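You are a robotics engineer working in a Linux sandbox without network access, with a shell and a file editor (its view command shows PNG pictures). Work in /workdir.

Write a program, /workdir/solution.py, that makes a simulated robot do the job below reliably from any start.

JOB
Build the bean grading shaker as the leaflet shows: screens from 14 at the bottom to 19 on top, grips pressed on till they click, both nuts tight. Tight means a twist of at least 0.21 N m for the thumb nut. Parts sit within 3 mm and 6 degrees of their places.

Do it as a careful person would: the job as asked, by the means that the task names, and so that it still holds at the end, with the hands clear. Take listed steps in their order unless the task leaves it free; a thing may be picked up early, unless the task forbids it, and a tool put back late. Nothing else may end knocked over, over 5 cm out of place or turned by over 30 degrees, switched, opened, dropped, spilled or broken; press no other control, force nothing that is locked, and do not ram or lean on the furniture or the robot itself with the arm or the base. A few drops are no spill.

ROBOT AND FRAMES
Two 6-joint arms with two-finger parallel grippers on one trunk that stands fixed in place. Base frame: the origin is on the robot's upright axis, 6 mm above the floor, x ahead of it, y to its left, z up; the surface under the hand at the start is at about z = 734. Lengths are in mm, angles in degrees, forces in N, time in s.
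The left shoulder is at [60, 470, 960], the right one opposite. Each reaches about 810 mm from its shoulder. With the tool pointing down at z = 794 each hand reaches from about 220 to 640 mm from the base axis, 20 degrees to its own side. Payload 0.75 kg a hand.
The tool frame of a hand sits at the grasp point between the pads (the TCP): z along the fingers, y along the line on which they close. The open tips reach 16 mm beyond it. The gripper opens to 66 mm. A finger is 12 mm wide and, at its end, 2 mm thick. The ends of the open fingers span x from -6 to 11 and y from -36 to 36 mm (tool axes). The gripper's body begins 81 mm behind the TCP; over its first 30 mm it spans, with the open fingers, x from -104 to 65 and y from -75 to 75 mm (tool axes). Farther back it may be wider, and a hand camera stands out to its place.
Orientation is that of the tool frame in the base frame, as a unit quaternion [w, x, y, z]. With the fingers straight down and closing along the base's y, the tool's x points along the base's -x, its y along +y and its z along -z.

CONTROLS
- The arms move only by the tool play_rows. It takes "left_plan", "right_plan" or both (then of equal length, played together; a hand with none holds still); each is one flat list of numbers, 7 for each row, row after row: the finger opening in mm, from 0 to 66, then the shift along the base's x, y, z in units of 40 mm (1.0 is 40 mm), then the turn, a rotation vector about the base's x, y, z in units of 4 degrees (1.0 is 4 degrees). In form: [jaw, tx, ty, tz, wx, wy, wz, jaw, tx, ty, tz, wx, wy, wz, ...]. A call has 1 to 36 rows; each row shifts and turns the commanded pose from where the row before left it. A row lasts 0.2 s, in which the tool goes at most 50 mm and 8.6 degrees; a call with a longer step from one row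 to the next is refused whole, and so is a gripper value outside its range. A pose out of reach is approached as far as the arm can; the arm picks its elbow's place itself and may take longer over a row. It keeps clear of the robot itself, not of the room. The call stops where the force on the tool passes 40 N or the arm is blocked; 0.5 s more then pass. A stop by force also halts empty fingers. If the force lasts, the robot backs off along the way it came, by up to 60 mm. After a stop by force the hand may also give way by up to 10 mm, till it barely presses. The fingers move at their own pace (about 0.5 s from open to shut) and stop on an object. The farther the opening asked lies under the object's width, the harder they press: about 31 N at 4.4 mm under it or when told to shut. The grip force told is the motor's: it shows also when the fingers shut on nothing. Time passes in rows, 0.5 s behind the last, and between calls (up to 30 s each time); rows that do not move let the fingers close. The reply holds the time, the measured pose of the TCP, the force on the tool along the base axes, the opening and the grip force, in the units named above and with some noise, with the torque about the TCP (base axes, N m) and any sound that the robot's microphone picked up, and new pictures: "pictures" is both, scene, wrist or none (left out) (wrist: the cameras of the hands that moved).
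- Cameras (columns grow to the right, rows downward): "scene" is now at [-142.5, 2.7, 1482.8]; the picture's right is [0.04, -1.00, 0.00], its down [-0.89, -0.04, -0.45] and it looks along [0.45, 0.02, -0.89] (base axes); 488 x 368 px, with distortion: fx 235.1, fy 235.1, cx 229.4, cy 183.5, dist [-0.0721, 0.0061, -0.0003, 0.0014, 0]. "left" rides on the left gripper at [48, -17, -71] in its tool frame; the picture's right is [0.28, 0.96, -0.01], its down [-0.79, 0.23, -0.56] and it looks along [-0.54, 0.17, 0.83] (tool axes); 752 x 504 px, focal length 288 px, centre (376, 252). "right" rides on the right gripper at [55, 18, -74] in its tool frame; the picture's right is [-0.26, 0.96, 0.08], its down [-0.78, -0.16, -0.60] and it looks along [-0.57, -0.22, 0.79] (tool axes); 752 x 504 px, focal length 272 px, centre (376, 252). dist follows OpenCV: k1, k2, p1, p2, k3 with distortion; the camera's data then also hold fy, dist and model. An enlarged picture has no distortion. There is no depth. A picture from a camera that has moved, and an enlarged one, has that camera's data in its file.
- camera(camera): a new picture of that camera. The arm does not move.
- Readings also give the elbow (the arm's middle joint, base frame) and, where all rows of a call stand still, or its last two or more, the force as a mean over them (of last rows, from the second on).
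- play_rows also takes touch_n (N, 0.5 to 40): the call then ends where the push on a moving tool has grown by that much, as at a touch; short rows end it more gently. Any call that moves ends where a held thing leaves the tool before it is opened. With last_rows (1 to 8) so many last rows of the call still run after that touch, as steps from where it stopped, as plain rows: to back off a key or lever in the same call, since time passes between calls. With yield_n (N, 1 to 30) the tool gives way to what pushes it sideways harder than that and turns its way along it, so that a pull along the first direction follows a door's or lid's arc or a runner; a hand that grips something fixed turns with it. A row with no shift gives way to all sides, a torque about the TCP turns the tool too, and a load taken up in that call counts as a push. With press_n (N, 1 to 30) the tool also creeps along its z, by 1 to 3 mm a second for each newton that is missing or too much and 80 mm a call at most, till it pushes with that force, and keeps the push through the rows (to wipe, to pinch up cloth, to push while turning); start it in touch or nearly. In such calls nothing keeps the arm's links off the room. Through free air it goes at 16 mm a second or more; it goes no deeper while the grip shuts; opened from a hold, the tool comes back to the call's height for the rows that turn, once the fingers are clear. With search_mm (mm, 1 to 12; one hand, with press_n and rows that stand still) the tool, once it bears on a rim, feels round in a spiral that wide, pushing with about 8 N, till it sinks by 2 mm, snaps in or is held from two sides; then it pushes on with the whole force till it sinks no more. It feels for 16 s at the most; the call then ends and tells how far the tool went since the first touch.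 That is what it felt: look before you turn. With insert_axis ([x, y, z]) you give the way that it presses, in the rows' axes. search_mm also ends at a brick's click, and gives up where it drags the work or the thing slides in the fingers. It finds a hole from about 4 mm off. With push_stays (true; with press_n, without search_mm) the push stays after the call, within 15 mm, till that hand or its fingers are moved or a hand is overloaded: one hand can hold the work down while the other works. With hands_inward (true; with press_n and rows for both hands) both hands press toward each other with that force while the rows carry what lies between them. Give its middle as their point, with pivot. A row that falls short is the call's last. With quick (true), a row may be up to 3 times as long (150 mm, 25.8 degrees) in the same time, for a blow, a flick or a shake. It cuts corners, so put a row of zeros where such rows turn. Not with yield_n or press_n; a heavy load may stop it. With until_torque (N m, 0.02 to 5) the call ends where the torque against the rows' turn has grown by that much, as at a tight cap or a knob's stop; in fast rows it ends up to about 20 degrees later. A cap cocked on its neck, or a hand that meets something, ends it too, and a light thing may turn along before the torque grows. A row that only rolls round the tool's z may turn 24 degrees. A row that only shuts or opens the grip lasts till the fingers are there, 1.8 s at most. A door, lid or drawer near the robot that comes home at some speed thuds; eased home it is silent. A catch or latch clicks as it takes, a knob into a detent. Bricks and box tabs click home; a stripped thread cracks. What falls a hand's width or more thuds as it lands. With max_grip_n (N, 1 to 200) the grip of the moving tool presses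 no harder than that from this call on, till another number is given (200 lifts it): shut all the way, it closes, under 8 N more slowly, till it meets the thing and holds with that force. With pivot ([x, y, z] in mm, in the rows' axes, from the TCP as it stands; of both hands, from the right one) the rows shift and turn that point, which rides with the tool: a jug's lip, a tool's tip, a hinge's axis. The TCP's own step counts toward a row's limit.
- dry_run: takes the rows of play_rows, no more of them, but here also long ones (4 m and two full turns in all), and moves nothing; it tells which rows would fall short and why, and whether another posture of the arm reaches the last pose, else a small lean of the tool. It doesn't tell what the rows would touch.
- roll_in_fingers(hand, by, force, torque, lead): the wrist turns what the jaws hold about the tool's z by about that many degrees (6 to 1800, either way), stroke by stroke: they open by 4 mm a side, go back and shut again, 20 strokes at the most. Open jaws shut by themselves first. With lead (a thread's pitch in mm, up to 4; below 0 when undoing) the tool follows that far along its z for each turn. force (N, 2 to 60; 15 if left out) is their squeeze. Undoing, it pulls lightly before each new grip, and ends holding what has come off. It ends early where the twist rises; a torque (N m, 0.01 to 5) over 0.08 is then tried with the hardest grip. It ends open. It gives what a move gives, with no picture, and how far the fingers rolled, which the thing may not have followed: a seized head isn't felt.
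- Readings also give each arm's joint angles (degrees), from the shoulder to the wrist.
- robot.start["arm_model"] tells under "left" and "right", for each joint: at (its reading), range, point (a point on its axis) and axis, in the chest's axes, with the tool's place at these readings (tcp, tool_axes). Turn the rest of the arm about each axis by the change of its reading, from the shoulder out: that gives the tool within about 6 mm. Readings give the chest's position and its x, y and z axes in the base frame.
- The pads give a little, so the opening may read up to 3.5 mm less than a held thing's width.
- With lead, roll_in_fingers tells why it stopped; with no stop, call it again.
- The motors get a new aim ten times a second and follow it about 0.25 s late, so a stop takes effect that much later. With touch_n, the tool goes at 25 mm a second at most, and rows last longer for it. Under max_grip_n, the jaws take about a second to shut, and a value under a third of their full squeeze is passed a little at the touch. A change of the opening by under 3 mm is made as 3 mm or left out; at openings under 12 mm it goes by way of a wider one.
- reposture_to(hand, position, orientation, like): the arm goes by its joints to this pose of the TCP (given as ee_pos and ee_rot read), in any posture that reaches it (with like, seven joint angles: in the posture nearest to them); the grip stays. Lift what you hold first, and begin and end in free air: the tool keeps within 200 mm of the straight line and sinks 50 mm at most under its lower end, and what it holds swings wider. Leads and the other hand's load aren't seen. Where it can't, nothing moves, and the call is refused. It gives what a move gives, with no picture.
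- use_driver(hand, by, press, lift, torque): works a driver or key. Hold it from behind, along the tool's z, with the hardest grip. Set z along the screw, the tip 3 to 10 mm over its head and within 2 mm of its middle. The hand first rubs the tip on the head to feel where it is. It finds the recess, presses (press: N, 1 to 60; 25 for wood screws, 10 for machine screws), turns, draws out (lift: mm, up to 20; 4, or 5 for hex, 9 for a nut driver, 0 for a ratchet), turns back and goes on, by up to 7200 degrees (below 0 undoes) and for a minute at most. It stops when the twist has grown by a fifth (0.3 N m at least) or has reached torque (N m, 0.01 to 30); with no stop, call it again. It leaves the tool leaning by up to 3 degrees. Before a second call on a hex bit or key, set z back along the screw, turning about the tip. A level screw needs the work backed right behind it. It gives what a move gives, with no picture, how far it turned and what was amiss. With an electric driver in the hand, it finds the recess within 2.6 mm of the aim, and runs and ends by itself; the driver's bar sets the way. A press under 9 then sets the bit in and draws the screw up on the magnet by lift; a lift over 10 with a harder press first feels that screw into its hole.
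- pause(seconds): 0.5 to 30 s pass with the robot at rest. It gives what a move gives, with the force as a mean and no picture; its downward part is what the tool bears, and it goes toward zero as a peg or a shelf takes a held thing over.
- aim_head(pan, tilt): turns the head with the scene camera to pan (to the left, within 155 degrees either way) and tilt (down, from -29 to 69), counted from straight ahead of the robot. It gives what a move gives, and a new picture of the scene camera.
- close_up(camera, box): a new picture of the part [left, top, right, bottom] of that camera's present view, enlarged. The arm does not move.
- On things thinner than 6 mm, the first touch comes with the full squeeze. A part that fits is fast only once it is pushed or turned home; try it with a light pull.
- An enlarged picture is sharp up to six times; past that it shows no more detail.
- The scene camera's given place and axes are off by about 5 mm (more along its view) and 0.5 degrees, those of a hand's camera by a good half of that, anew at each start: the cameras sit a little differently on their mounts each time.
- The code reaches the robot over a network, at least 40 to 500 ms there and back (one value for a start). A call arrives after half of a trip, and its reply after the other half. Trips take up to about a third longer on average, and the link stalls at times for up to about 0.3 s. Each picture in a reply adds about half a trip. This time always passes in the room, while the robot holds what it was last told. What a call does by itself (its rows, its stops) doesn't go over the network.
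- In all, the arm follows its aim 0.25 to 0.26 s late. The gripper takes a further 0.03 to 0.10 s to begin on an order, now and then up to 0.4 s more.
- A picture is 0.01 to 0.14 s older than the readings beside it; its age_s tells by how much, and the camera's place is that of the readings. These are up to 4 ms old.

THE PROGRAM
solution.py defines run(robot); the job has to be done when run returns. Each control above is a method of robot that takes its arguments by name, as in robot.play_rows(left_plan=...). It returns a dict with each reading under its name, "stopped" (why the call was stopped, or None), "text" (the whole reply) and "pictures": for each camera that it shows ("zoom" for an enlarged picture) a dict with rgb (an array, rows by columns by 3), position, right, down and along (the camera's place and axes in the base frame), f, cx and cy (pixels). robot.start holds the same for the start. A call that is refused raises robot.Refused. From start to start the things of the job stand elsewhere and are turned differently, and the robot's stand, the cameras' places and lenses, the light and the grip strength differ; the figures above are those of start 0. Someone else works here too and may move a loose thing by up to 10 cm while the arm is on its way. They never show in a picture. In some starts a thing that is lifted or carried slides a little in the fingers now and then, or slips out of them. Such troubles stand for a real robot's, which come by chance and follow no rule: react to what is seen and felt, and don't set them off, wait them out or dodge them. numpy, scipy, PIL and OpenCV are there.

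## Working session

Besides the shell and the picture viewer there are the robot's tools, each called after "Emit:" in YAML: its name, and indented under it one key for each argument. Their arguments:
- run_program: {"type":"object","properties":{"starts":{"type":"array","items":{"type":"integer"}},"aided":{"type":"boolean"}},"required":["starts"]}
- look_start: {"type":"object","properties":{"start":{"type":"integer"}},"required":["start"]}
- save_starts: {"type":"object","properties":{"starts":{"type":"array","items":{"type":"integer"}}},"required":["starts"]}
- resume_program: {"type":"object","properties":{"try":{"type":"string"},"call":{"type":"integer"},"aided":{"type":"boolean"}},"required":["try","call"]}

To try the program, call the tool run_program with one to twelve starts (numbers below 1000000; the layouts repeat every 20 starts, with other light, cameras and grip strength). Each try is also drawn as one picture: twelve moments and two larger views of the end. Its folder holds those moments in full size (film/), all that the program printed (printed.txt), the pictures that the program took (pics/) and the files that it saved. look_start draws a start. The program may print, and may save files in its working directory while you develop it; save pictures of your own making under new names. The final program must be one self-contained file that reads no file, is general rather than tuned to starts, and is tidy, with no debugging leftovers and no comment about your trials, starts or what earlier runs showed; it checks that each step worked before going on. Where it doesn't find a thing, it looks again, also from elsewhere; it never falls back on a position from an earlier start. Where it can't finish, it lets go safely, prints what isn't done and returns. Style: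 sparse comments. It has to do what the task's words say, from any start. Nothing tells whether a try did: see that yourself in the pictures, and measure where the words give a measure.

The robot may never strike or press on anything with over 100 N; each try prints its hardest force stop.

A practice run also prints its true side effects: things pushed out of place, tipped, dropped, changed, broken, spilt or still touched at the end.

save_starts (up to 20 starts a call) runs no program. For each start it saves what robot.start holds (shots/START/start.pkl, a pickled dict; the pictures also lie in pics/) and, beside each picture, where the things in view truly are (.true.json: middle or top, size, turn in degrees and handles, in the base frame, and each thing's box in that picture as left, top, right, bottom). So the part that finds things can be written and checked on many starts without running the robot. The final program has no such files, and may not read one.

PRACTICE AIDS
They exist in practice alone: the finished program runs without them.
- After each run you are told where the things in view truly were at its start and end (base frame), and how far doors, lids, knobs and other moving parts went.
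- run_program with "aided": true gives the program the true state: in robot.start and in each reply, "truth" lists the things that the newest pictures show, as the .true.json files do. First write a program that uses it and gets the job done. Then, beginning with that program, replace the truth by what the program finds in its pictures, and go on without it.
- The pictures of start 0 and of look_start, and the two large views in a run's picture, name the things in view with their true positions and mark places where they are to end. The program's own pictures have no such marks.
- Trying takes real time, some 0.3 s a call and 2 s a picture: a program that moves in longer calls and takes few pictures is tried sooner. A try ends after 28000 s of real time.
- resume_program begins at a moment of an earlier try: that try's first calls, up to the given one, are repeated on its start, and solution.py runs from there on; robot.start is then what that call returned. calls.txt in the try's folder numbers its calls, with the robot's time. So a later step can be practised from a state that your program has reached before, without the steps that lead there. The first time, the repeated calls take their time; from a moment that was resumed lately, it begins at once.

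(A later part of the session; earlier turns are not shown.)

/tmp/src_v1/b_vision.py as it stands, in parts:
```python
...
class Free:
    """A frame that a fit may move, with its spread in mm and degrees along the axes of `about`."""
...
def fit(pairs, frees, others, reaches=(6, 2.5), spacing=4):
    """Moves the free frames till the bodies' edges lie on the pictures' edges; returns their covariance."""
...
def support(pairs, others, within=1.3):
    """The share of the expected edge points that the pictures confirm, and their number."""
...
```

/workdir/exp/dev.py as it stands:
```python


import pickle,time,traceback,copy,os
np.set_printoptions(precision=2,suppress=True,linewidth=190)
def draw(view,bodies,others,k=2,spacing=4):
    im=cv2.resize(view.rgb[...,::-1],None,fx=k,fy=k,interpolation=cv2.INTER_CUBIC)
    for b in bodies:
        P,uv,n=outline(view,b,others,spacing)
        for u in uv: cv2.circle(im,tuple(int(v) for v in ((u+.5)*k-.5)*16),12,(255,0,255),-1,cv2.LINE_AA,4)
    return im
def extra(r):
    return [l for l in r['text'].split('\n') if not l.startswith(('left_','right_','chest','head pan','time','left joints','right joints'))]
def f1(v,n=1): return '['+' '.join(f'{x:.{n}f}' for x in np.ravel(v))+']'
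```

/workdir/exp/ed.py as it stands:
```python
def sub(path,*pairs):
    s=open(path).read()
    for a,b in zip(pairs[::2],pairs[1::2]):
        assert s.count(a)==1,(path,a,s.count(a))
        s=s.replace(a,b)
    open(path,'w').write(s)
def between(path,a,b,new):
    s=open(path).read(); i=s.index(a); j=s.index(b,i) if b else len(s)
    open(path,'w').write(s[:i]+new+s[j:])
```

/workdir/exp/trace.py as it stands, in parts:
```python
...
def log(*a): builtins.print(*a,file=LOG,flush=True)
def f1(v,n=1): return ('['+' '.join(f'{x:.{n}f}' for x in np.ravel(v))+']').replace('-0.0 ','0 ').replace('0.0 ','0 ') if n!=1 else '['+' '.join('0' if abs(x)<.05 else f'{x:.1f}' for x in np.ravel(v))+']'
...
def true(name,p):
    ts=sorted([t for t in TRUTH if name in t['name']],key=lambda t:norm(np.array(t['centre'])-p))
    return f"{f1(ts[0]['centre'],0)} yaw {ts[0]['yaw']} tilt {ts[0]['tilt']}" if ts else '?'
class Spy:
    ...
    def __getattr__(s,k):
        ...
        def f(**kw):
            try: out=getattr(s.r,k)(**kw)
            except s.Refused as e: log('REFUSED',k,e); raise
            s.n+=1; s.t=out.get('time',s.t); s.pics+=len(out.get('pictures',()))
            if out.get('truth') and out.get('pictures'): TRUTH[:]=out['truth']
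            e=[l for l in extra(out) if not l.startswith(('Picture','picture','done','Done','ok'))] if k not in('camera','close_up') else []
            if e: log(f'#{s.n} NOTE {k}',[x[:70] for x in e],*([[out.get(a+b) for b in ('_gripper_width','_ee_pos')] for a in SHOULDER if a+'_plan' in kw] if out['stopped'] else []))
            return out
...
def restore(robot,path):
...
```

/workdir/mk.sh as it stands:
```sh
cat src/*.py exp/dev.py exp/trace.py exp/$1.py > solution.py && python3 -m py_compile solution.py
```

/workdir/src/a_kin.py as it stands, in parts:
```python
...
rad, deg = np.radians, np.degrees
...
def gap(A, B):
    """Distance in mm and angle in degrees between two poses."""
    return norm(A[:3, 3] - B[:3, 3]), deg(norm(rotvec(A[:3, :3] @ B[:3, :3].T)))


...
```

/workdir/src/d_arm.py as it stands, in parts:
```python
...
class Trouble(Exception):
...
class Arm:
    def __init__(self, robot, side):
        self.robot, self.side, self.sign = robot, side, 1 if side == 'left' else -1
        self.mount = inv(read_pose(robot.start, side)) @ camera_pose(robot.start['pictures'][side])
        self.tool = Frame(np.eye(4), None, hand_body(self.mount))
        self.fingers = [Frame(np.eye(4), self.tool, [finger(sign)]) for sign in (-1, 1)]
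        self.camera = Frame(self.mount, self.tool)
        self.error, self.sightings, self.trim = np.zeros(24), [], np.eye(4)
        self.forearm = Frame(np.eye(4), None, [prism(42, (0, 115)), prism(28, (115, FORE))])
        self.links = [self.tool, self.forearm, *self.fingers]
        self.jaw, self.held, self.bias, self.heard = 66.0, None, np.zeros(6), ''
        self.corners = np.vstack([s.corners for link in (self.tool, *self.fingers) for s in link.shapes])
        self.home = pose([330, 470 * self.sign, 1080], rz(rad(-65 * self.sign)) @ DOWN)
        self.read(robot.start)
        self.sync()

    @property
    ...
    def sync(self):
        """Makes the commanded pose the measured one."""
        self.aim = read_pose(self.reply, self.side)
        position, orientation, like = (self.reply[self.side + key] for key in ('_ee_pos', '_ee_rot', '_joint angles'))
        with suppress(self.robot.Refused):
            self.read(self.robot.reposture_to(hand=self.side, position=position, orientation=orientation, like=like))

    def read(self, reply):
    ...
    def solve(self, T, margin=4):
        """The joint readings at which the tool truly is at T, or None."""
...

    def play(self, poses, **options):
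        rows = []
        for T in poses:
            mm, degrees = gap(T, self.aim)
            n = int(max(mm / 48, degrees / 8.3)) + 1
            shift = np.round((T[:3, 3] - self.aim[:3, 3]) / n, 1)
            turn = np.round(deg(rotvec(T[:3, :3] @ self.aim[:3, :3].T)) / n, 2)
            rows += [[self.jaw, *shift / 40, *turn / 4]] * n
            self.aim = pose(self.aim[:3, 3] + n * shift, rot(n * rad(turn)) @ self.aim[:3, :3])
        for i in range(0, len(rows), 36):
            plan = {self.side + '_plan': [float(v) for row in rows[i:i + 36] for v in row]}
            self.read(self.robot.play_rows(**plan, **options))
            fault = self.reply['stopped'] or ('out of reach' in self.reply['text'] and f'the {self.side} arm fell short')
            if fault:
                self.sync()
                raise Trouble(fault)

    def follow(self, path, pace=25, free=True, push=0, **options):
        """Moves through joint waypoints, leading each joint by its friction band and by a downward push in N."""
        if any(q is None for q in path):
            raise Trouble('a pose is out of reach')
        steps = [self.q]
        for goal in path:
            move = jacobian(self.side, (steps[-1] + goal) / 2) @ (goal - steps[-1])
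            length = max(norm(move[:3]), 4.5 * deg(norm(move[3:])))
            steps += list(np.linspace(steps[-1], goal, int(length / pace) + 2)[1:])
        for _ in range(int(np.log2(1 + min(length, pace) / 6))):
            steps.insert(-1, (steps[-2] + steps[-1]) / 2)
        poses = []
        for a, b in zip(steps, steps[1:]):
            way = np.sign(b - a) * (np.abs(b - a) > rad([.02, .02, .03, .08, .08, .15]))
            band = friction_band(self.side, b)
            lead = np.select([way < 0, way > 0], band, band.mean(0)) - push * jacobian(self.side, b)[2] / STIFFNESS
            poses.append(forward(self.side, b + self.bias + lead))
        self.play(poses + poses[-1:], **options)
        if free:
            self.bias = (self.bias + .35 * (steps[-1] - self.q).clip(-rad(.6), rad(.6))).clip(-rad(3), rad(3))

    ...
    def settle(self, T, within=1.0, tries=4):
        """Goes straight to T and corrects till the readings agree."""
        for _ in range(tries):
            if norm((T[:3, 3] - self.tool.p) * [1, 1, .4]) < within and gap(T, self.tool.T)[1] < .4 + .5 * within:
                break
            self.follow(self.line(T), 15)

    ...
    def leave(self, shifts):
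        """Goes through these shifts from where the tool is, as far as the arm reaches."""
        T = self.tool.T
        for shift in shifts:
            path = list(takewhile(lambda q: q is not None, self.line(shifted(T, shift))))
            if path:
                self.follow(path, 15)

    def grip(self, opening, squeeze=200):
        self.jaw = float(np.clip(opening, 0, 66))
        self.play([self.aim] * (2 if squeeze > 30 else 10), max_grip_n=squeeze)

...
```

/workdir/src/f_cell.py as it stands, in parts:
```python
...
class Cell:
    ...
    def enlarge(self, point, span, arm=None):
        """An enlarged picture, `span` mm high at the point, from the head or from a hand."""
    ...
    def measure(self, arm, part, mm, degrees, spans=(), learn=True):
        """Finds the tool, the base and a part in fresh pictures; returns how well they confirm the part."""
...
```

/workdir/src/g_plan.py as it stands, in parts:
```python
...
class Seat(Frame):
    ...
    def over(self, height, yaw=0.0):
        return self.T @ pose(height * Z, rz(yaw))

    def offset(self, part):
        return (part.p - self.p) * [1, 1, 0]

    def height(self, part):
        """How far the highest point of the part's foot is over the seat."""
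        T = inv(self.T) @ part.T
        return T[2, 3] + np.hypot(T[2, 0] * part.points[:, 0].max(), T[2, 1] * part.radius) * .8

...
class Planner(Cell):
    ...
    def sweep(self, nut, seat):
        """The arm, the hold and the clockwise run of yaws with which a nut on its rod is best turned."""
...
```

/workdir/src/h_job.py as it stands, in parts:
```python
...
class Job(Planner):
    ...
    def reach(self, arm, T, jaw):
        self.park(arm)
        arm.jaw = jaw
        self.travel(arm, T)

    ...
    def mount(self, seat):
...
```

```bash
cd /workdir && sed -n '/STEP 13/,$p' runs/022_start26/log.txt | grep -v -E "settle|shut|stops so far" | sed -E 's/tool \[[^]]*\]\[[^]]*\] part \[[^]]*\]\[[^]]*\]//' | cut -c1-150 | sed -n '1,400p' | awk 'NR<=95'
```

```text
#557 STEP 13 thumb nut (t752 w759 pics 247 base [457.4 1.8])
#557 PICK [495 427] l 32
#559 see 1.00  base [0 0] [496 426 744] yaw 31.0 tilt 0
#561 see 1.00  base [0 0] [496 426 744] yaw 31.0 tilt 0
#562  push 0 miss [0.8 0 1.5][0 0 0.2] F [-10 3 5] t6 -0.11 w 45.6
#563  push 0 miss [0.5 0.4 1.4][0.1 0 0] F [2 0 5] t6 0.02 w 45.6
#568 see 1.00  base [0 0] [496 426 797] yaw 32.0 tilt 0
#571 see 0.99  base [0.4 0.1] SEAT [1.1 -0.4 39.4] [0.3 0.1] [456 65 1056] yaw -57.0 tilt 0
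#576 see 0.93  base [-0.3 -0.1] SEAT [-0.5 0.5 18.3] [0.2 -0.6] [454 66 1035] yaw -57.0 tilt 0
#579  push 0 miss [-0.4 0.5 2.1][0.1 -0.1 -0.1] F [4 -4 4] t6 -0.03 w 26.2
#580  push 0 miss [-0.2 0.1 4.3][0.1 -0.2 -0.1] F [1 -1 6] t6 -0.03 w 26.2
#583 see 0.92  base [0.2 -0.1] SEAT [0.1 0 8.1] [-0.1 0] [455 65 1025] yaw -57.0 tilt 1
#584  push 3 miss [0.2 1.0 -1.7][-0.1 -0.1 -0.1] F [-11 7 -6] t6 -0.06 w 26.2
#586 SWEEP l 24 12
#589 see 0.97  base [0 0.2] SEAT [-0.3 0.3 6.8] [0.1 -0.2] [455 66 1023] yaw -107.0 tilt 0
#591 see 1.00  base [-0.6 0] SEAT [-0.1 0.2 6.4] [0.2 0.1] [455 66 1023] yaw -107.0 tilt 0
#595  push 2 miss [-0.3 -0.1 -0.6][0.2 0.2 -0.1] F [-19 13 -4] t6 -0.03 w 26.2
#598 see 0.99  base [0 0.2] SEAT [-0.1 0.1 6.0] [0.1 0.3] [455 66 1023] yaw 143.0 tilt 0
#602  push 2 miss [0.4 0.1 -0.8][0 0.2 0.1] F [-17 12 -1] t6 0.01 w 25.8
#605 see 1.00  base [0 0] SEAT [-0.1 -0.1 5.7] [0.2 0.1] [455 66 1023] yaw 34.0 tilt 0
#607  push 2 miss [-0.1 -0.2 1.2][-0.2 0.1 0.2] F [-17 13 -5] t6 0.03 w 26.2
#610 see 0.99  base [0 0.1] SEAT [0 0 5.4] [0.1 0.2] [455 66 1022] yaw -77.0 tilt 0
#614  push 2 miss [-0.1 -0.2 0.3][-0.6 -0.1 0.4] F [-15 10 0] t6 0.11 w 26.2
#617 see 0.96  base [0.1 0.2] SEAT [0 -0.2 5.1] [0 0.1] [455 66 1022] yaw 173.0 tilt 0
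#619  push 2 miss [-0.4 -0.7 0.7][-0.3 0.2 -0.4] F [-18 11 0] t6 0.05 w 25.8
#622 see 0.97  base [0.2 0] SEAT [-0.1 -0.1 4.9] [0 0.1] [455 66 1022] yaw 63.0 tilt 0
#624  push 2 miss [-0.5 -0.7 0.4][-0.1 0.2 0] F [-17 12 -1] t6 0.07 w 25.8
#627 see 0.97  base [0 0.1] SEAT [0 -0.2 4.6] [0 0] [455 66 1021] yaw -49.0 tilt 0
#629  push 2 miss [-0.4 -0.8 0][-0.2 0.1 0.1] F [-18 12 -4] t6 0.00 w 26.2
#632 see 0.96  base [0.2 0] SEAT [0 -0.2 4.4] [0 -0.1] [455 66 1021] yaw -159.0 tilt 0
#634  push 2 miss [-1.0 -2.0 0][-0.3 0.2 0] F [-2 -2 2] t6 0.15 w 25.8
#637 see 0.95  base [0 0] SEAT [0 -0.2 4.1] [0.1 0] [455 66 1020] yaw 92.0 tilt 0
#639  push 2 miss [-0.9 -1.7 -0.4][-0.2 0.2 0.1] F [-16 11 -1] t6 0.07 w 25.8
#642 see 0.98  base [0.1 0] SEAT [0 -0.2 3.7] [0 0] [455 67 1020] yaw -20.0 tilt 0
#644  push 2 miss [-0.8 -1.0 1.0][-0.3 0.1 0.3] F [-16 12 0] t6 0.11 w 26.2
#647 see 0.87  base [0.4 0.1] SEAT [0 -0.1 3.8] [-0.1 -0.2] [455 67 1020] yaw -131.0 tilt 0
#650  push 2 miss [0.1 -0.7 0.7][-0.1 -0.2 0.1] F [17 -21 9] t6 0.01 w 26.2
#651  push 2 miss [0.1 -1.0 0.6][-0.1 -0.2 0] F [16 -21 10] t6 -0.03 w 26.2
#652  push 2 miss [0.3 -1.0 0.5][-0.1 0.2 0.2] F [16 -20 8] t6 -0.02 w 26.2
#653  push 2 miss [0.1 -1.3 0.3][-0.1 -0.1 -0.2] F [16 -21 8] t6 -0.04 w 26.2
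#654  push 2 miss [0.2 -1.4 0.3][0 0.3 0.1] F [16 -20 8] t6 -0.03 w 26.2
#655  push 2 miss [-0.1 -1.3 0.1][0 0.2 -0.1] F [15 -19 8] t6 -0.12 w 26.2
#656  push 2 miss [-0.2 -1.3 0][0 0 -0.2] F [15 -17 7] t6 -0.07 w 26.2
#657  push 2 miss [-0.3 -1.5 0.2][-0.1 -0.1 -0.3] F [16 -18 8] t6 -0.04 w 26.2
#658  push 2 miss [-0.3 -1.6 -0.2][-0.1 0.1 -0.2] F [17 -18 8] t6 -0.09 w 26.2
#659  push 2 miss [-0.4 -1.7 -0.2][-0.1 0 -0.3] F [15 -17 6] t6 -0.10 w 26.2
#660  push 2 miss [-0.9 -1.7 0.1][-0.2 0.3 -0.4] F [14 -16 6] t6 -0.00 w 25.8
#661  push 2 miss [-1.1 -1.7 -0.1][-0.2 -0.2 -0.2] F [13 -13 3] t6 -0.05 w 25.8
#662  push 2 miss [-1.2 -1.6 -0.4][-0.1 -0.1 -0.2] F [-9 6 -0] t6 -0.12 w 25.8
#663  push 2 miss [-1.2 -1.7 -0.5][-0.2 0 -0.9] F [-12 8 -0] t6 -0.10 w 25.8
#664  push 2 miss [-1.1 -1.7 -0.5][0 0.1 -0.6] F [-9 4 -1] t6 -0.10 w 25.8
#665  push 2 miss [-1.3 -1.8 -0.5][-0.2 0.2 -0.1] F [-12 8 -1] t6 0.01 w 25.8
#666  push 2 miss [-1.5 -1.6 -0.2][-0.1 0.1 -0.5] F [-13 7 -1] t6 -0.06 w 25.8
#667  push 2 miss [-1.6 -1.8 -0.1][-0.2 0.1 -0.2] F [-5 2 0] t6 0.06 w 25.8
#668  push 2 miss [-1.7 -1.8 -0.2][-0.4 0.2 -0.7] F [-15 10 1] t6 -0.08 w 25.8
#669  push 2 miss [-1.7 -1.8 -0.2][-0.1 0.3 0] F [-15 9 -1] t6 0.03 w 25.8
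#670  push 2 miss [-1.7 -1.9 -0.2][-0.1 0.4 -0.2] F [-18 11 0] t6 -0.05 w 25.8
#671  push 2 miss [-1.7 -2.0 -0.2][-0.2 0.4 -0.4] F [-17 11 0] t6 0.03 w 25.8
#674 see 0.94  base [-0.2 0] SEAT [-0.1 -0.1 3.2] [0 -0.1] [455 67 1019] yaw 124.0 tilt 0
#676  push 2 miss [-1.2 -2.3 0][-0.2 0.4 -0.1] F [-16 11 -1] t6 0.03 w 25.8
#679 see 0.99  base [-0.1 0] SEAT [-0.1 -0.1 2.5] [0.1 0.1] [455 67 1019] yaw 11.0 tilt 0
#681  push 2 miss [-0.8 -1.7 -0.7][-0.3 0.2 0] F [-17 10 0] t6 0.06 w 26.2
#684 see 0.99  base [0 0] SEAT [0 -0.1 2.3] [0 0] [455 67 1019] yaw -99.0 tilt 0
#687  push 2 miss [-0.4 -0.7 0.1][-0.2 0 0.2] F [-14 10 -2] t6 0.02 w 25.8
#690 see 0.97  base [0 0.1] SEAT [-0.1 -0.2 1.7] [0.1 0.1] [455 68 1018] yaw 153.0 tilt 0
#693  push 2 miss [-0.5 -0.9 -2.0][-0.1 0.3 -0.2] F [-16 11 -4] t6 -0.05 w 25.8
#696 see 0.98  base [0 -0.1] SEAT [-0.1 -0.1 1.2] [0 0.1] [455 68 1018] yaw 41.0 tilt 0
#699  push 2 miss [-0.5 -0.4 0.2][-0.4 0.2 0.1] F [-16 12 0] t6 0.06 w 26.2
#702 see 0.97  base [0.1 0.1] SEAT [-0.1 -0.1 0.8] [0 0.1] [455 68 1017] yaw -69.0 tilt 0
#704  push 2 miss [-0.5 -0.9 0.4][-0.4 0 0.2] F [-16 10 -3] t6 0.06 w 25.8
#707 see 0.96  base [0.1 0.1] SEAT [-0.1 -0.1 0.6] [0.1 0] [455 68 1017] yaw -178.0 tilt 0
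#709  push 2 miss [-0.7 -0.9 0.1][-0.4 0.3 0.3] F [-16 9 0] t6 0.05 w 25.8
#712 see 0.99  base [0 0] SEAT [-0.1 -0.1 0.2] [0 0.1] [455 68 1017] yaw 72.0 tilt 0
#716  push 2 miss [-0.7 -1.1 -2.8][0.1 0.1 -0.1] F [-15 9 -8] t6 0.01 w 26.2
#719 see 0.97  base [0 0.2] SEAT [-0.1 -0.1 -0.2] [0.1 0.1] [455 68 1016] yaw -40.0 tilt 0
#722  push 2 miss [0 0.7 -1.2][0.2 0.6 1.2] F [-16 11 -0] t6 0.39 w 26.2
#725 see 0.98  base [0.2 0] SEAT [0 0 -0.2] [0.1 0.1] [455 69 1016] yaw -70.0 tilt 0
#729  push 2 miss [-0.2 -0.9 0.3][-0.2 0.1 0.2] F [14 -19 8] t6 0.18 w 25.8
#730  push 2 miss [-0.3 -0.7 0.1][-0.7 0 1.2] F [14 -20 7] t6 0.33 w 25.8
#731  push 2 miss [0.1 -0.8 -0.1][-0.6 0.2 1.7] F [15 -21 8] t6 0.47 w 25.8
#732  push 2 miss [-1.0 -0.4 -0.1][-0.4 0.5 1.0] F [14 -19 8] t6 0.31 w 26.2
#733  push 2 miss [-1.6 -0.3 -0.3][-0.2 0.5 1.0] F [12 -16 8] t6 0.24 w 26.2
#734  push 2 miss [-1.9 -0.3 -0.5][-0.1 0.5 0.5] F [12 -16 8] t6 0.11 w 26.2
#735  push 2 miss [-1.8 -0.3 -0.7][0.1 0.3 0.3] F [12 -16 8] t6 0.03 w 25.8
#736  push 2 miss [-1.4 -0.3 -1.0][-0.3 0.5 1.1] F [12 -15 8] t6 0.31 w 25.8
#737  push 2 miss [-1.2 -0.1 -1.3][-0.4 0.8 1.6] F [5 -8 4] t6 0.50 w 25.8
#746 REVIEW gone [] new [] base [2.0 2.0 0]
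#746 STEP 14 thumb nut (t1140 w2344 pics 287 base [460.3 5.0])
#746 PICK [462 -230] r 32
#748 see 1.00  base [-0.1 0.2] [462 -233 744] yaw -90.0 tilt 0
#750 see 0.98  base [0 0.1] [462 -233 744] yaw -90.0 tilt 0
#752  push 0 miss [0.4 -0.2 0.3][-0.1 -0.1 0] F [-12 -5 4] t6 0.06 w 45.6
#753  push 0 miss [1.0 0 0.7][-0.1 -0.2 0.1] F [-9 -4 5] t6 0.01 w 45.6
#758 see 0.99  base [0.2 -0.4] [463 -233 797] yaw -91.0 tilt 0
#761 see 0.96  base [0.5 0.1] SEAT [0.3 -0.3 36.2] [-0.2 2.1] [465 -64 1052] yaw -153.0 tilt 0
```

```bash
cd /workdir && ls runs/022_start26 | grep -v -E "^o[0-9]+|^step|^r[0-9]+" ; tail -5 runs/022_start26/calls.txt | cut -c1-200; cat runs/022_start26/printed.txt | head; sed -n '/STEP 14/,$p' runs/022_start26/log.txt | grep -v -E "settle|shut|stops so far|push" | sed -E 's/tool \[[^]]*\]\[[^]]*\] part \[[^]]*\]\[[^]]*\]//' | cut -c1-150 | tail -22; grep -h "stops so far" runs/022_start26/log.txt | head -2
```

```text
calls.txt
end.jpg
film
film.png
log.txt
pics
printed.txt
solution.py
survey.jpg
1129 1717.9 s close_up
1130 1718.0 s close_up
1131 1718.1 s close_up
1132 1718.2 s close_up
1133 1718.4 s close_up
The shaker is built.
#761 see 0.96  base [0.5 0.1] SEAT [0.3 -0.3 36.2] [-0.2 2.1] [465 -64 1052] yaw -153.0 tilt 0
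#766 see 0.88  base [-0.2 0] SEAT [0.1 -0.5 18.3] [0.4 0.2] [465 -65 1034] yaw -154.0 tilt 2
#772 see 0.86  base [-0.1 0] SEAT [0.7 1.0 10.8] [1.4 1.0] [465 -63 1028] yaw -154.0 tilt 2
#776 see 0.91  base [0.1 0] SEAT [0.9 1.1 19.2] [0.5 0.7] [465 -63 1036] yaw -154.0 tilt 1
#784 see 0.90  base [0.3 0.1] SEAT [-0.1 0 7.0] [0.1 0.8] [464 -64 1024] yaw -155.0 tilt 0
#787 SWEEP r 40 14
#790 see 0.86  base [-0.1 -0.1] SEAT [-0.7 0.1 7.3] [0.2 -0.4] [464 -64 1023] yaw 155.0 tilt 0
#792 see 0.82  base [-0.1 -0.3] SEAT [-0.1 -0.1 7.2] [0.1 -0.1] [464 -64 1023] yaw 155.0 tilt 0
#799 see 0.90  base [-0.1 -0.3] SEAT [0.2 0 7.0] [0.2 -0.3] [464 -64 1023] yaw 26.0 tilt 0
#805 see 0.93  base [0 -0.6] SEAT [0.1 -0.1 6.1] [0.1 -0.1] [464 -64 1022] yaw -104.0 tilt 0
#811 see 0.93  base [0 -0.2] SEAT [0.2 -0.1 5.6] [0.1 0.1] [464 -64 1022] yaw 125.0 tilt 0
#841 see 0.93  base [0.2 0] SEAT [0 -0.1 5.5] [0 0.1] [464 -64 1022] yaw -2.0 tilt 0
#871 see 0.95  base [-0.1 0.1] SEAT [0 -0.2 5.2] [0 0.1] [464 -64 1021] yaw -131.0 tilt 0
#902 see 0.94  base [0.1 -0.1] SEAT [0.1 -0.1 4.6] [0.1 0.1] [464 -64 1021] yaw 97.0 tilt 0
#932 see 0.89  base [0 0.2] SEAT [-0.1 -0.2 4.2] [0 0] [464 -64 1020] yaw -32.0 tilt 0
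#962 see 0.97  base [0.1 0.2] SEAT [-0.2 -0.2 3.9] [-0.1 0] [464 -64 1020] yaw -158.0 tilt 0
#992 see 0.88  base [0.1 0] SEAT [0 -0.1 3.5] [0.1 0.1] [464 -64 1019] yaw 71.0 tilt 0
#1022 see 0.94  base [0.1 0.1] SEAT [0 -0.1 3.2] [0 0] [464 -64 1019] yaw -61.0 tilt 0
#1052 see 0.87  base [0 -0.1] SEAT [-0.1 -0.1 2.7] [0 0.1] [464 -64 1019] yaw 172.0 tilt 0
#1082 see 0.88  base [0 0.2] SEAT [-0.2 -0.1 2.6] [0 0.1] [464 -64 1018] yaw 39.0 tilt 0
#1113 see 0.88  base [0 0.2] SEAT [-0.1 -0.1 2.3] [0 0] [464 -64 1018] yaw -92.0 tilt 0
#1132 END 15 (t1718 w4905)
```

View /workdir/runs/022_start26/end.jpg

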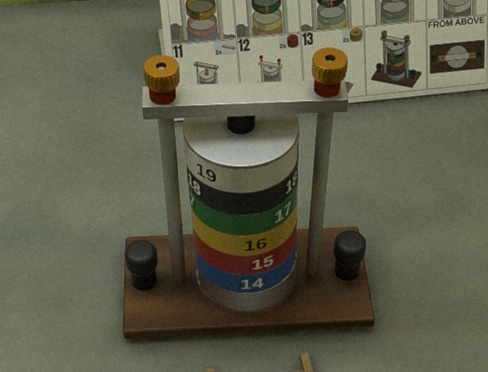

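```bash
cd /workdir && grep -h -o "stopped in row[^']*" runs/*/log.txt runs/*/printed.txt 2>/dev/null | awk 'length>75' | sort | uniq | cut -c1-400 | head; grep -h "stops so far" runs/*/log.txt | head -2 | cut -c1-250; cat exp/t14.py | head -30; ls exp
```

```text
stopped in row 20 (left hand): the held thing left the tool; the comma <play<follow<screw<bring<mount
stopped in row 23 (left hand): the held thing left the tool; the comma <play<follow<screw<bring<mount
stopped in row 3 (right hand): the held thing left the tool; the commanded pose is now the measured one
stopped in row 3 (right hand): the held thing left the tool; the commanded pose is now the measured one []
stopped in row 4 (left hand): the force on the tool passed its limit a <play<follow<lower<insert<bring
stopped in row 4 (left hand): the force on the tool passed its limit at 42 N (the readings are from after the stop); the commanded pose is now the measured one. Not mounted: thumb nut, thumb nut.
stopped in row 4 (left hand): the held thing left the tool; the commanded pose is now the measured one
stopped in row 4 (left hand): the held thing left the tool; the commanded pose is now the measured one []
stopped in row 4 (right hand): the force on the tool passed its limit at 40 N (the readings are from after the stop); the commanded pose is now the measured one
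stopped in row 5 (left hand): the held thing left the tool; the comman <play<follow<leave<pick<bring
#1093 NOTE play_rows ['stops so far: 1, the hardest at 42 N', 'stopped in row 4 (left hand): the force on the tool passed its limit a'] [26.3, [428.8, 160.9, 1052.0]]
#1094 NOTE reposture_to ['stops so far: 1, the hardest at 42 N']
__name__='x'
exec(open('exp/t10.py').read())
for st in [int(a) for a in sys.argv[1:]] or STS:
    c=world(st)
    for seat in c.seats:
        part=min([p for p in c.parts if p.name==seat.name and p.parent is None],key=lambda p:p.p[1]*np.sign(seat.local[0,3]))
        part.attach(c.base); part.T=seat.T; seat.part=part
    for seat in c.seats[13:]:
        pts=c.obstacles(c.arms[0],seat.part); pts=pts[norm((pts-seat.p)[:,:2],axis=1)>12]
        out=[]
        for a in c.arms:
            o=[]
            for lean in (0,16,24,32,40,48,-16,-24,-32,-40,-48):
                G=hold('nut',lean); runs=[[]]; last=None
                for yaw in rad(np.arange(720,0,-10)):
                    T=seat.over(0,yaw)@G; q=a.solve(T)
                    ok=cheapest(a,[[T]],40,pts,None,2.5)[1] is not None
                    if not ok or (runs[-1] and abs(q-last).max()>rad(30)): runs.append([])
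                    if ok: runs[-1].append(yaw); last=q
                o.append(f'{10*max(0,max(map(len,runs))-1):3d}')
            out.append(' '.join(o))
        print(f'{st:2d}',f1(seat.p,0).ljust(16),' | '.join(out),flush=True)
dbg.py
dev.py
e1.py
e10.py
e2.py
e3.py
e4.py
e5.py
e6.py
e7.py
e8.py
e9.py
ed.py
full.py
geo0.py
h0.py
mont.py
off.py
plan_all.sh
plot.py
pr.sh
sum.sh
t1.py
t10.py
t11.py
t12.py
t13.py
t14.py
t2.py
t3.py
t4.py
t5.py
t6.py
t7.py
t8.py
t9.py
trace.py
truth
```

```bash
cd /workdir && cp -r src /tmp/src_v2 && cat > /tmp/p.py <<'EOF'
exec(open('exp/ed.py').read())
sub('src/d_arm.py',
"""        self.read(robot.start)
        self.sync()
""","""        self.aim = None
        self.read(robot.start)
""",
"""            if fault:
                self.sync()
                raise Trouble(fault)
""","""            if fault:
                self.aim = None
                raise Trouble(fault)
""",
"""    def play(self, poses, **options):
        rows = []
        for T in poses:
""","""    def rows(self, poses):
        rows = []
        for T in poses:
""",
"""        for i in range(0, len(rows), 36):
""","""        return rows

    def play(self, rows, **options):
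        for i in range(0, len(rows), 36):
""",
"""        steps = [self.q]
""","""        if self.aim is None:
            self.sync()
        steps = [self.q]
""",
"self.play(poses + poses[-1:], **options)","self.play(self.rows(poses + poses[-1:]), **options)",
"self.play([self.aim] * (2 if squeeze > 30 else 10), max_grip_n=squeeze)","self.play([[self.jaw, 0, 0, 0, 0, 0, 0]] * (2 if squeeze > 30 else 10), max_grip_n=squeeze)")
sub('exp/trace.py',"('Picture','picture','done','Done','ok')","('Picture','picture','done','Done','ok','stops so far')","[x[:70] for x in e]","[x[:170] for x in e]")
EOF
python3 /tmp/p.py
cat > exp/e11.py <<'EOF'

def stack(c):
    out=[]
    for s in (c.seats[9],c.seats[8],c.seats[6]):
        p=s.part; T=p.T
        fit([(VIEWS[0],p)],[Free(p,[2,2,0],0)],c.parts,(6,3,2))
        out.append(f1(s.offset(p)[:2])+f'{support([(VIEWS[0],p)],c.parts)[1]}')
    return ' '.join(out)+' '+true('lid',c.seats[9].p)+' '+true('base',c.base.p)
def screw(self,nut,seat):
    arm,G,yaws=self.sweep(nut,seat)
    jaw=nut.width+13; held=0
    def at(yaw,up=0.): return seat.over(nut.p[2]-seat.p[2]+up,yaw)@G
    self.reach(arm,at(yaws[0],30),jaw)
    self.measure(arm,nut,[.5,.5,2],[1,1,0],(130,))
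    for k in range(40):
        arm.settle(at(yaws[0]),1.5)
        nut.T=seat.over(nut.p[2]-seat.p[2])
        self.measure(arm,nut,[.3,.3,1],[.5,.5,0],learn=False)
        log('   STACK',stack(self))
        arm.settle(at(yaws[0]),1,2)
        arm.grip(0)
        tq=[.25,.2,.15,.1,.06][k%5] if seat.height(nut)>1 else .23
        R0=arm.tool.T; stopped=False; t0=time.time()
        try: arm.follow([arm.solve(at(y,-.3),-3) for y in yaws[1:]],25,False,2,until_torque=tq)
        except Trouble as e: stopped=True
        turned=gap(R0,arm.tool.T)[1]
        log('   STROKE',tq,stopped,f'{turned:.0f} of {deg(yaws[0]-yaws[-1]):.0f} M',f1(arm.moment,2),'w',arm.width,f'{time.time()-t0:.0f}s')
        arm.grip(jaw)
        held=held+1 if stopped and seat.height(nut)<1 else 0
        arm.follow([arm.solve(at(y),-3) for y in yaws[::-1] if deg(yaws[0]-y)<=turned],36)
        if held>=3: break
    self.measure(arm,nut,[.3,.3,1],[.5,.5,0],learn=False)
    log('   STACK',stack(self))
    seat.tight=True
    arm.leave([35*Z])
Job.screw=screw
def run(robot):
    c=restore(robot,'/workdir/runs/022_start22/step13.pkl')
    for s in c.seats[13:]: c.mount(s)
    cv2.imwrite('end.jpg',c.enlarge(c.base.middle,330).rgb[...,::-1])
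EOF
sh mk.sh e11 && echo ok
```

```text
ok
```

Emit:
resume_program:
  try: "022_start22"
  call: 584
  aided: true

```text
start 22: the program ran to its end; ended at 1743 s after 398 calls; force stops 0; side effects: none; picture: runs/023_start22/film.png
truly, at the start (base frame, mm): catch pan middle [314.0, -234.0, 755.0], turned 11.0 degrees; blue grading screen middle [552.0, 238.0, 755.0], turned -78.0 degrees; red grading screen middle [484.0, -313.0, 755.0], turned -146.0 degrees; yellow grading screen middle [541.0, 123.0, 755.0], turned -100.0 degrees; green grading screen middle [581.0, -45.0, 755.0], turned -104.0 degrees; black grading screen middle [436.0, 368.0, 755.0], turned 32.0 degrees; white grading screen middle [481.0, -175.0, 755.0], turned -83.0 degrees; shaker lid middle [313.0, 283.0, 753.0], turned 66.0 degrees; clamp bar middle [279.0, 24.0, 752.0], turned -98.0 degrees; rubber buffer middle [599.0, 322.0, 745.0], turned 106.0 degrees; rubber buffer middle [578.0, -197.0, 745.0], turned 134.0 degrees; thumb nut middle [572.0, 403.0, 745.0], turned -104.0 degrees; shaker grip middle [299.0, 427.0, 752.0], turned 49.0 degrees; thumb nut middle [616.0, -297.0, 745.0], turned -162.0 degrees; shaker grip middle [328.0, -339.0, 752.0], turned 18.0 degrees; shaker base middle [402.0, 31.0, 880.0], turned -89.0 degrees
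truly, at the end (base frame, mm): catch pan middle [409.0, 26.0, 773.0], turned -93.0 degrees; blue grading screen middle [410.0, 26.0, 801.0], turned -69.0 degrees; red grading screen middle [409.0, 27.0, 829.0], turned 123.0 degrees; yellow grading screen middle [409.0, 26.0, 856.0], turned 4.0 degrees; green grading screen middle [408.0, 27.0, 884.0], turned -155.0 degrees; black grading screen middle [407.0, 27.0, 911.0], turned 3.0 degrees; white grading screen middle [407.0, 27.0, 939.0], turned -132.0 degrees; shaker lid middle [407.0, 27.0, 964.0], turned -140.0 degrees; clamp bar middle [409.0, 27.0, 988.0], turned -91.0 degrees; rubber buffer middle [411.0, 93.0, 1003.0], turned 12.0 degrees; rubber buffer middle [407.0, -40.0, 1003.0], turned -166.0 degrees; thumb nut middle [411.0, 93.0, 1018.0], turned -121.0 degrees; shaker grip middle [412.0, 128.0, 779.0], turned 53.0 degrees; thumb nut middle [407.0, -41.0, 1018.0], turned -53.0 degrees; shaker grip middle [406.0, -76.0, 779.0], turned -56.0 degrees; stirring paddle middle [280.0, 492.0, 765.0], turned -50.0 degrees
```

```bash
cd /workdir; grep -E "STEP|SWEEP|STROKE|STACK|NOTE|see" runs/023_start22/log.txt | sed -E 's/tool \[[^]]*\]\[[^]]*\] part \[[^]]*\]\[[^]]*\] base \[[^]]*\]//; s/ tilt 0//g; s/NOTE play_rows//' | awk '/STACK/{printf "%s",$0; next} /STROKE/{print; next} /see/{printf "\n%s",$0; next} {print}' | grep -v '^$' | grep -v "stopped in row" | cut -c1-230; grep NOTE runs/023_start22/log.txt | head -3
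```

```text
#584 STEP 13 thumb nut (t0 w723 pics 0 base [409.5 32.7])
#586 see 1.00  [572 403 745] yaw -104.0
#588 see 1.00  [572 403 745] yaw -104.0
#595 see 1.00  [571 403 797] yaw -104.0
#598 see 0.99  SEAT [-0.1 -0.3 40.0] [0 -0.5] [401 97 1059] yaw 147.0
#603 see 0.90  SEAT [-1.0 -0.8 19.4] [-0.1 -0.3] [400 96 1038] yaw 147.0 tilt 1
#609 see 0.88  SEAT [-0.2 0.1 6.6] [0.6 -0.9] [402 97 1025] yaw 148.0#612 SWEEP l 0 16
#615 see 0.96  SEAT [-0.3 0.2 6.4] [0.2 -0.7] [401 97 1025] yaw 98.0
#617 see 0.99  SEAT [-0.2 0 6.1] [-0.1 0.1] [401 97 1025] yaw 98.0   STACK [0.7 -1.3]75 [0.3 0.9]64 [0.6 1.4]44 [403 30 964] yaw -138.0 [402 30 880] yaw -89.0   STROKE 0.25 False 150 of 150 M [0.04 0.12 0.04] w 26.5 30s
#622 see 0.99  SEAT [-0.2 0 5.7] [-0.1 0] [401 97 1025] yaw -52.0   STACK [0.8 -1.4]77 [0.3 0.5]51 [0.7 1.4]42 [403 30 964] yaw -138.0 [402 30 880] yaw -89.0   STROKE 0.2 False 150 of 150 M [0.03 0.07 -0.01] w 26.5 37s
#628 see 0.99  SEAT [-0.1 0 5.4] [-0.1 0] [401 97 1024] yaw 157.0   STACK [0.8 -1.5]77 [0.5 0.3]46 [0.7 1.4]39 [403 30 964] yaw -138.0 [402 30 880] yaw -89.0   STROKE 0.15 False 150 of 150 M [-0.24 -0.38 0.01] w 26.5 46s
#634 see 0.99  SEAT [-0.2 0 4.7] [-0.1 0] [401 97 1024] yaw 7.0   STACK [0.7 -1.5]77 [0 -0.2]51 [0.6 1.2]40 [402 30 964] yaw -138.0 [402 31 880] yaw -89.0   STROKE 0.1 False 150 of 150 M [-0.41 -0.33 0.03] w 26.4 46s
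#641 see 0.98  SEAT [-0.1 -0.1 4.3] [-0.1 0] [401 97 1023] yaw -144.0   STACK [0.6 -1.6]76 [0 -0.2]52 [0.6 1.3]41 [402 30 964] yaw -138.0 [402 31 880] yaw -89.0   STROKE 0.06 False 150 of 150 M [-0.13 0.06 0.03] w 26.4 61s
#646 see 0.99  SEAT [-0.1 0 3.8] [0 0.1] [401 98 1023] yaw 66.0   STACK [0.5 -1.7]76 [0.1 -0.2]49 [0.6 1.2]38 [402 30 964] yaw -138.0 [402 31 880] yaw -89.0   STROKE 0.25 False 149 of 150 M [0.30 0.31 0.05] w 26.4 43s
#653 see 0.96  SEAT [-0.1 -0.1 3.5] [-0.1 0] [401 98 1022] yaw -84.0   STACK [0.5 -1.7]77 [0.2 -0.1]49 [0.6 1.2]40 [402 30 964] yaw -138.0 [402 31 880] yaw -89.0   STROKE 0.2 False 150 of 150 M [-0.12 -0.42 0.06] w 26.4 36s
#659 see 0.99  SEAT [0 0 3.0] [-0.1 0] [401 98 1022] yaw 126.0   STACK [0.5 -1.7]77 [0.1 -0.2]50 [0.6 1.2]38 [402 30 964] yaw -138.0 [402 31 880] yaw -89.0   STROKE 0.15 False 150 of 150 M [-0.44 -0.19 0.03] w 26.4 40s
#666 see 0.99  SEAT [-0.1 0 2.6] [-0.1 0] [401 98 1021] yaw -25.0   STACK [0.5 -1.7]78 [-0.1 -0.2]52 [0.6 1.2]39 [402 30 964] yaw -138.0 [402 31 880] yaw -89.0   STROKE 0.1 False 150 of 150 M [0.13 0.28 0.04] w 26.3 55s
#673 see 0.99  SEAT [-0.2 0 1.9] [-0.1 0] [401 98 1020] yaw -176.0   STACK [0.5 -1.7]79 [-0.1 -0.3]52 [0.6 1.2]40 [402 30 964] yaw -138.0 [402 31 880] yaw -89.0   STROKE 0.06 False 150 of 150 M [0.07 0.32 0.09] w 26.2 50s
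#679 see 0.99  SEAT [-0.1 0 1.5] [-0.1 0] [401 98 1020] yaw 33.0   STACK [0.5 -1.7]76 [0 -0.1]51 [0.6 1.2]40 [402 31 964] yaw -138.0 [402 31 880] yaw -89.0   STROKE 0.25 False 150 of 150 M [0.12 0.30 0.03] w 26.0 38s
#685 see 0.97  SEAT [-0.1 0 1.0] [-0.1 0.1] [401 98 1019] yaw -121.0   STACK [0.5 -1.7]78 [0.1 -0.1]49 [0.6 1.2]40 [402 31 964] yaw -138.0 [402 31 880] yaw -89.0   STROKE 0.2 False 150 of 150 M [-0.46 -0.15 0.04] w 25.9 55s
#690 see 0.99  SEAT [-0.1 0 0.4] [-0.1 0.1] [401 98 1019] yaw 88.0   STACK [0.5 -1.7]78 [0 -0.2]51 [0.6 1.3]40 [402 31 964] yaw -138.0 [402 31 880] yaw -89.0   STROKE 0.23 False 150 of 150 M [0.16 -0.10 0.07] w 25.9 36s
   STROKE 0.23 True 53 of 150 M [0.14 0.26 -0.22] w 26.0 16s
   STROKE 0.23 True 26 of 150 M [-0.28 -0.19 -0.25] w 26.0 13s
   STROKE 0.23 True 2 of 150 M [-0.15 -0.03 -0.17] w 26.3 6s
#714 see 0.98  SEAT [-0.1 -0.1 -0.5] [-0.2 0.1] [401 98 1018] yaw -119.0   STACK [0.4 -1.6]77 [-0.1 -0.2]53 [0.5 1.3]46 [402 31 964] yaw -138.0 [402 31 880] yaw -89.0#722 STEP 14 thumb nut (t1210 w1629 pics 36 base [409.0 33.3])
#726 see 1.00  [616 -297 745] yaw -162.0
#728 see 1.00  [616 -297 745] yaw -162.0
#737 see 1.00  [614 -297 796] yaw -162.0 tilt 1
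#740 see 0.99  SEAT [1.3 -3.7 46.2] [-3.5 -1.6] [405 -40 1064] yaw -142.0 tilt 1
#745 see 0.86  SEAT [0.6 -0.1 16.8] [-3.4 -1.6] [404 -36 1035] yaw -142.0 tilt 3
#754 see 0.92  SEAT [0.3 0.2 7.6] [0.8 2.7] [403 -35 1026] yaw -140.0 tilt 6#756 SWEEP r 32 14
#759 see 0.98  SEAT [0.1 -0.1 6.7] [0.1 1.7] [403 -36 1025] yaw -142.0
#761 see 0.99  SEAT [0.1 0.1 6.9] [0 0.2] [403 -36 1025] yaw -142.0   STACK [0.1 -1.3]102 [-0.3 0.8]56 [0.3 1.0]67 [402 31 964] yaw -138.0 [402 31 880] yaw -89.0   STROKE 0.25 False 130 of 130 M [0.16 -0.05 0.19] w 26.0 49s
#767 see 0.99  SEAT [0.2 0.1 7.0] [0.2 0.2] [403 -36 1025] yaw 94.0   STACK [0 -1.1]101 [-1.1 1.0]15 [0.2 0.9]68 [402 31 964] yaw -138.0 [402 31 880] yaw -89.0   STROKE 0.2 False 129 of 130 M [0.43 -0.05 0.20] w 26.5 44s
#774 see 1.00  SEAT [0.2 0.1 6.8] [0.1 0.2] [403 -36 1024] yaw -34.0   STACK [-0.2 -0.9]100 [-0.8 4.5]43 [0.2 0.9]68 [402 31 964] yaw -138.0 [402 31 880] yaw -89.0   STROKE 0.15 False 129 of 130 M [0.38 -0.03 0.21] w 26.3 31s
#780 see 0.99  SEAT [0.2 0.1 6.4] [0 0.2] [403 -36 1024] yaw -165.0   STACK [-0.2 -0.9]101 [-1.0 5.3]59 [0.2 1.0]64 [402 31 964] yaw -138.0 [402 31 880] yaw -89.0   STROKE 0.1 False 129 of 130 M [0.28 0.01 0.25] w 25.9 32s
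#785 see 0.99  SEAT [0.2 0.1 5.9] [0 0.2] [403 -36 1024] yaw 66.0   STACK [-0.2 -0.8]101 [-1.0 5.5]63 [0.2 1.1]60 [402 31 964] yaw -138.0 [402 31 880] yaw -89.0   STROKE 0.06 False 129 of 130 M [0.42 -0.09 0.23] w 26.3 50s
#790 see 1.00  SEAT [0.2 0.1 5.6] [0.1 0.2] [403 -36 1023] yaw -61.0   STACK [-0.2 -0.8]100 [-1.1 5.6]63 [0 1.0]64 [402 30 964] yaw -138.0 [402 31 880] yaw -89.0   STROKE 0.25 False 129 of 130 M [0.37 -0.25 0.21] w 26.5 35s
#796 see 1.00  SEAT [0.2 0.1 5.2] [0 0.2] [403 -36 1023] yaw 169.0   STACK [-0.1 -0.7]100 [-1.1 5.8]61 [0.1 1.1]59 [402 30 964] yaw -138.0 [402 31 880] yaw -89.0   STROKE 0.2 False 129 of 130 M [0.26 0.05 0.23] w 25.9 49s
#801 see 0.99  SEAT [0.1 0.1 4.7] [0 0.2] [403 -36 1022] yaw 39.0   STACK [-0.1 -0.7]100 [-1.1 5.9]64 [0.1 1.0]61 [403 30 964] yaw -138.0 [403 30 880] yaw -90.0   STROKE 0.15 False 129 of 130 M [0.32 -0.01 0.23] w 25.9 54s
#806 see 0.99  SEAT [0.1 0.1 4.2] [-0.1 0.2] [403 -37 1022] yaw -85.0   STACK [-0.3 -0.8]98 [-1.2 5.9]61 [0 1.0]58 [402 30 964] yaw -138.0 [403 30 880] yaw -90.0   STROKE 0.1 False 129 of 130 M [0.46 -0.13 0.23] w 26.3 62s
#811 see 0.99  SEAT [0.1 0.1 3.6] [0 0.2] [403 -37 1021] yaw 148.0   STACK [-0.3 -0.8]99 [-1.3 5.9]65 [0 1.1]54 [403 30 964] yaw -138.0 [403 30 880] yaw -90.0   STROKE 0.06 False 129 of 130 M [0.26 0.00 0.26] w 26.5 69s
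#816 see 0.99  SEAT [0.1 0 3.0] [0 0.2] [403 -37 1021] yaw 18.0   STACK [-0.2 -0.9]97 [-1.2 5.9]61 [0.1 1.2]48 [403 30 964] yaw -139.0 [403 30 880] yaw -90.0   STROKE 0.25 False 129 of 130 M [0.33 -0.23 0.20] w 26.0 50s
#821 see 0.99  SEAT [0.1 0.1 2.7] [0 0.2] [404 -38 1020] yaw -112.0   STACK [-0.1 -0.8]98 [-1.1 5.9]64 [0 1.1]54 [405 28 964] yaw -140.0 [405 29 880] yaw -91.0   STROKE 0.2 False 129 of 130 M [0.35 -0.16 0.18] w 25.9 55s
#828 see 0.99  SEAT [0.1 0.1 2.3] [0 0.2] [404 -38 1020] yaw 124.0   STACK [-0.2 -0.9]100 [-1.0 5.9]62 [0 1.2]47 [405 28 964] yaw -140.0 [406 28 880] yaw -91.0   STROKE 0.15 False 129 of 130 M [0.43 -0.07 0.21] w 26.3 63s
#835 see 0.98  SEAT [0.2 0.1 2.0] [0 0.2] [404 -39 1020] yaw -3.0   STACK [-0.3 -0.9]96 [-1.0 5.9]61 [-0.1 1.0]61 [405 28 964] yaw -140.0 [406 28 880] yaw -91.0   STROKE 0.1 False 130 of 130 M [0.45 -0.12 0.19] w 26.5 58s
#840 see 0.99  SEAT [0.1 0.1 1.7] [0 0.2] [404 -39 1019] yaw -133.0   STACK [-0.2 -0.7]96 [-1.0 6.1]62 [-0.2 0.9]60 [406 28 964] yaw -141.0 [407 28 880] yaw -92.0   STROKE 0.06 False 128 of 130 M [0.05 -0.11 0.22] w 25.9 70s
#847 see 1.00  SEAT [0.1 0.1 1.3] [0 0.2] [404 -39 1019] yaw 96.0   STACK [-0.2 -0.7]95 [-0.9 5.9]60 [-0.2 0.9]62 [406 27 964] yaw -141.0 [407 28 880] yaw -92.0   STROKE 0.25 False 129 of 130 M [0.36 -0.06 0.22] w 26.0 51s
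   STROKE 0.23 True 122 of 130 M [-0.32 0.04 -0.14] w 0.0 49s
   STROKE 0.15 True 8 of 130 M [0.16 -0.26 -0.46] w 26.0 7s
   STROKE 0.1 True 11 of 130 M [0.20 -0.23 -0.27] w 26.2 7s
   STROKE 0.06 True 8 of 130 M [0.09 -0.24 -0.50] w 26.2 5s
   STROKE 0.25 True 10 of 130 M [0.09 -0.19 -0.27] w 26.2 6s
   STROKE 0.2 True 10 of 130 M [0.11 -0.17 -0.38] w 26.0 7s
   STROKE 0.15 True 8 of 130 M [0.12 -0.33 -0.42] w 26.0 7s
   STROKE 0.1 True 8 of 130 M [0.05 -0.24 -0.48] w 26.0 6s
   STROKE 0.06 True 7 of 130 M [0.15 -0.33 -0.50] w 26.0 6s
   STROKE 0.25 True 10 of 130 M [0.22 -0.19 -0.41] w 26.0 7s
   STROKE 0.2 True 9 of 130 M [0.16 -0.26 -0.45] w 26.0 7s
   STROKE 0.23 True 10 of 130 M [0.28 -0.16 -0.34] w 26.0 6s
   STROKE 0.23 True 8 of 130 M [0.16 -0.27 -0.44] w 26.0 7s
   STROKE 0.06 True 7 of 130 M [0.11 -0.24 -0.48] w 26.0 6s
   STROKE 0.25 True 11 of 130 M [0.21 -0.23 -0.33] w 26.0 6s
   STROKE 0.2 True 9 of 130 M [0.22 -0.27 -0.38] w 26.0 6s
   STROKE 0.23 True 10 of 130 M [0.19 -0.19 -0.32] w 26.0 6s
   STROKE 0.23 True 10 of 130 M [0.07 -0.19 -0.35] w 26.2 6s
   STROKE 0.23 True 10 of 130 M [0.27 -0.12 -0.36] w 26.0 5s
#973 see 1.00  SEAT [0.2 0.1 0.8] [0 0.4] [407 -41 1018] yaw -53.0   STACK [-2.2 0.2]89 [-2.5 6.1]70 [-1.5 0.8]44 [407 27 964] yaw -140.0 [409 26 880] yaw -92.0
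#697 NOTE play_rows ['stopped in row 12 (left hand): the torque grew by the amount asked; the commanded pose is now the measured one'] [26.0, [401.1, 94.5, 1029.2]]
#704 NOTE play_rows ['stopped in row 7 (left hand): the torque grew by the amount asked; the commanded pose is now the measured one'] [26.0, [402.3, 95.3, 1026.6]]
#710 NOTE play_rows ['stopped in row 3 (left hand): the torque grew by the amount asked; the commanded pose is now the measured one'] [26.3, [403.0, 95.4, 1027.0]]
```

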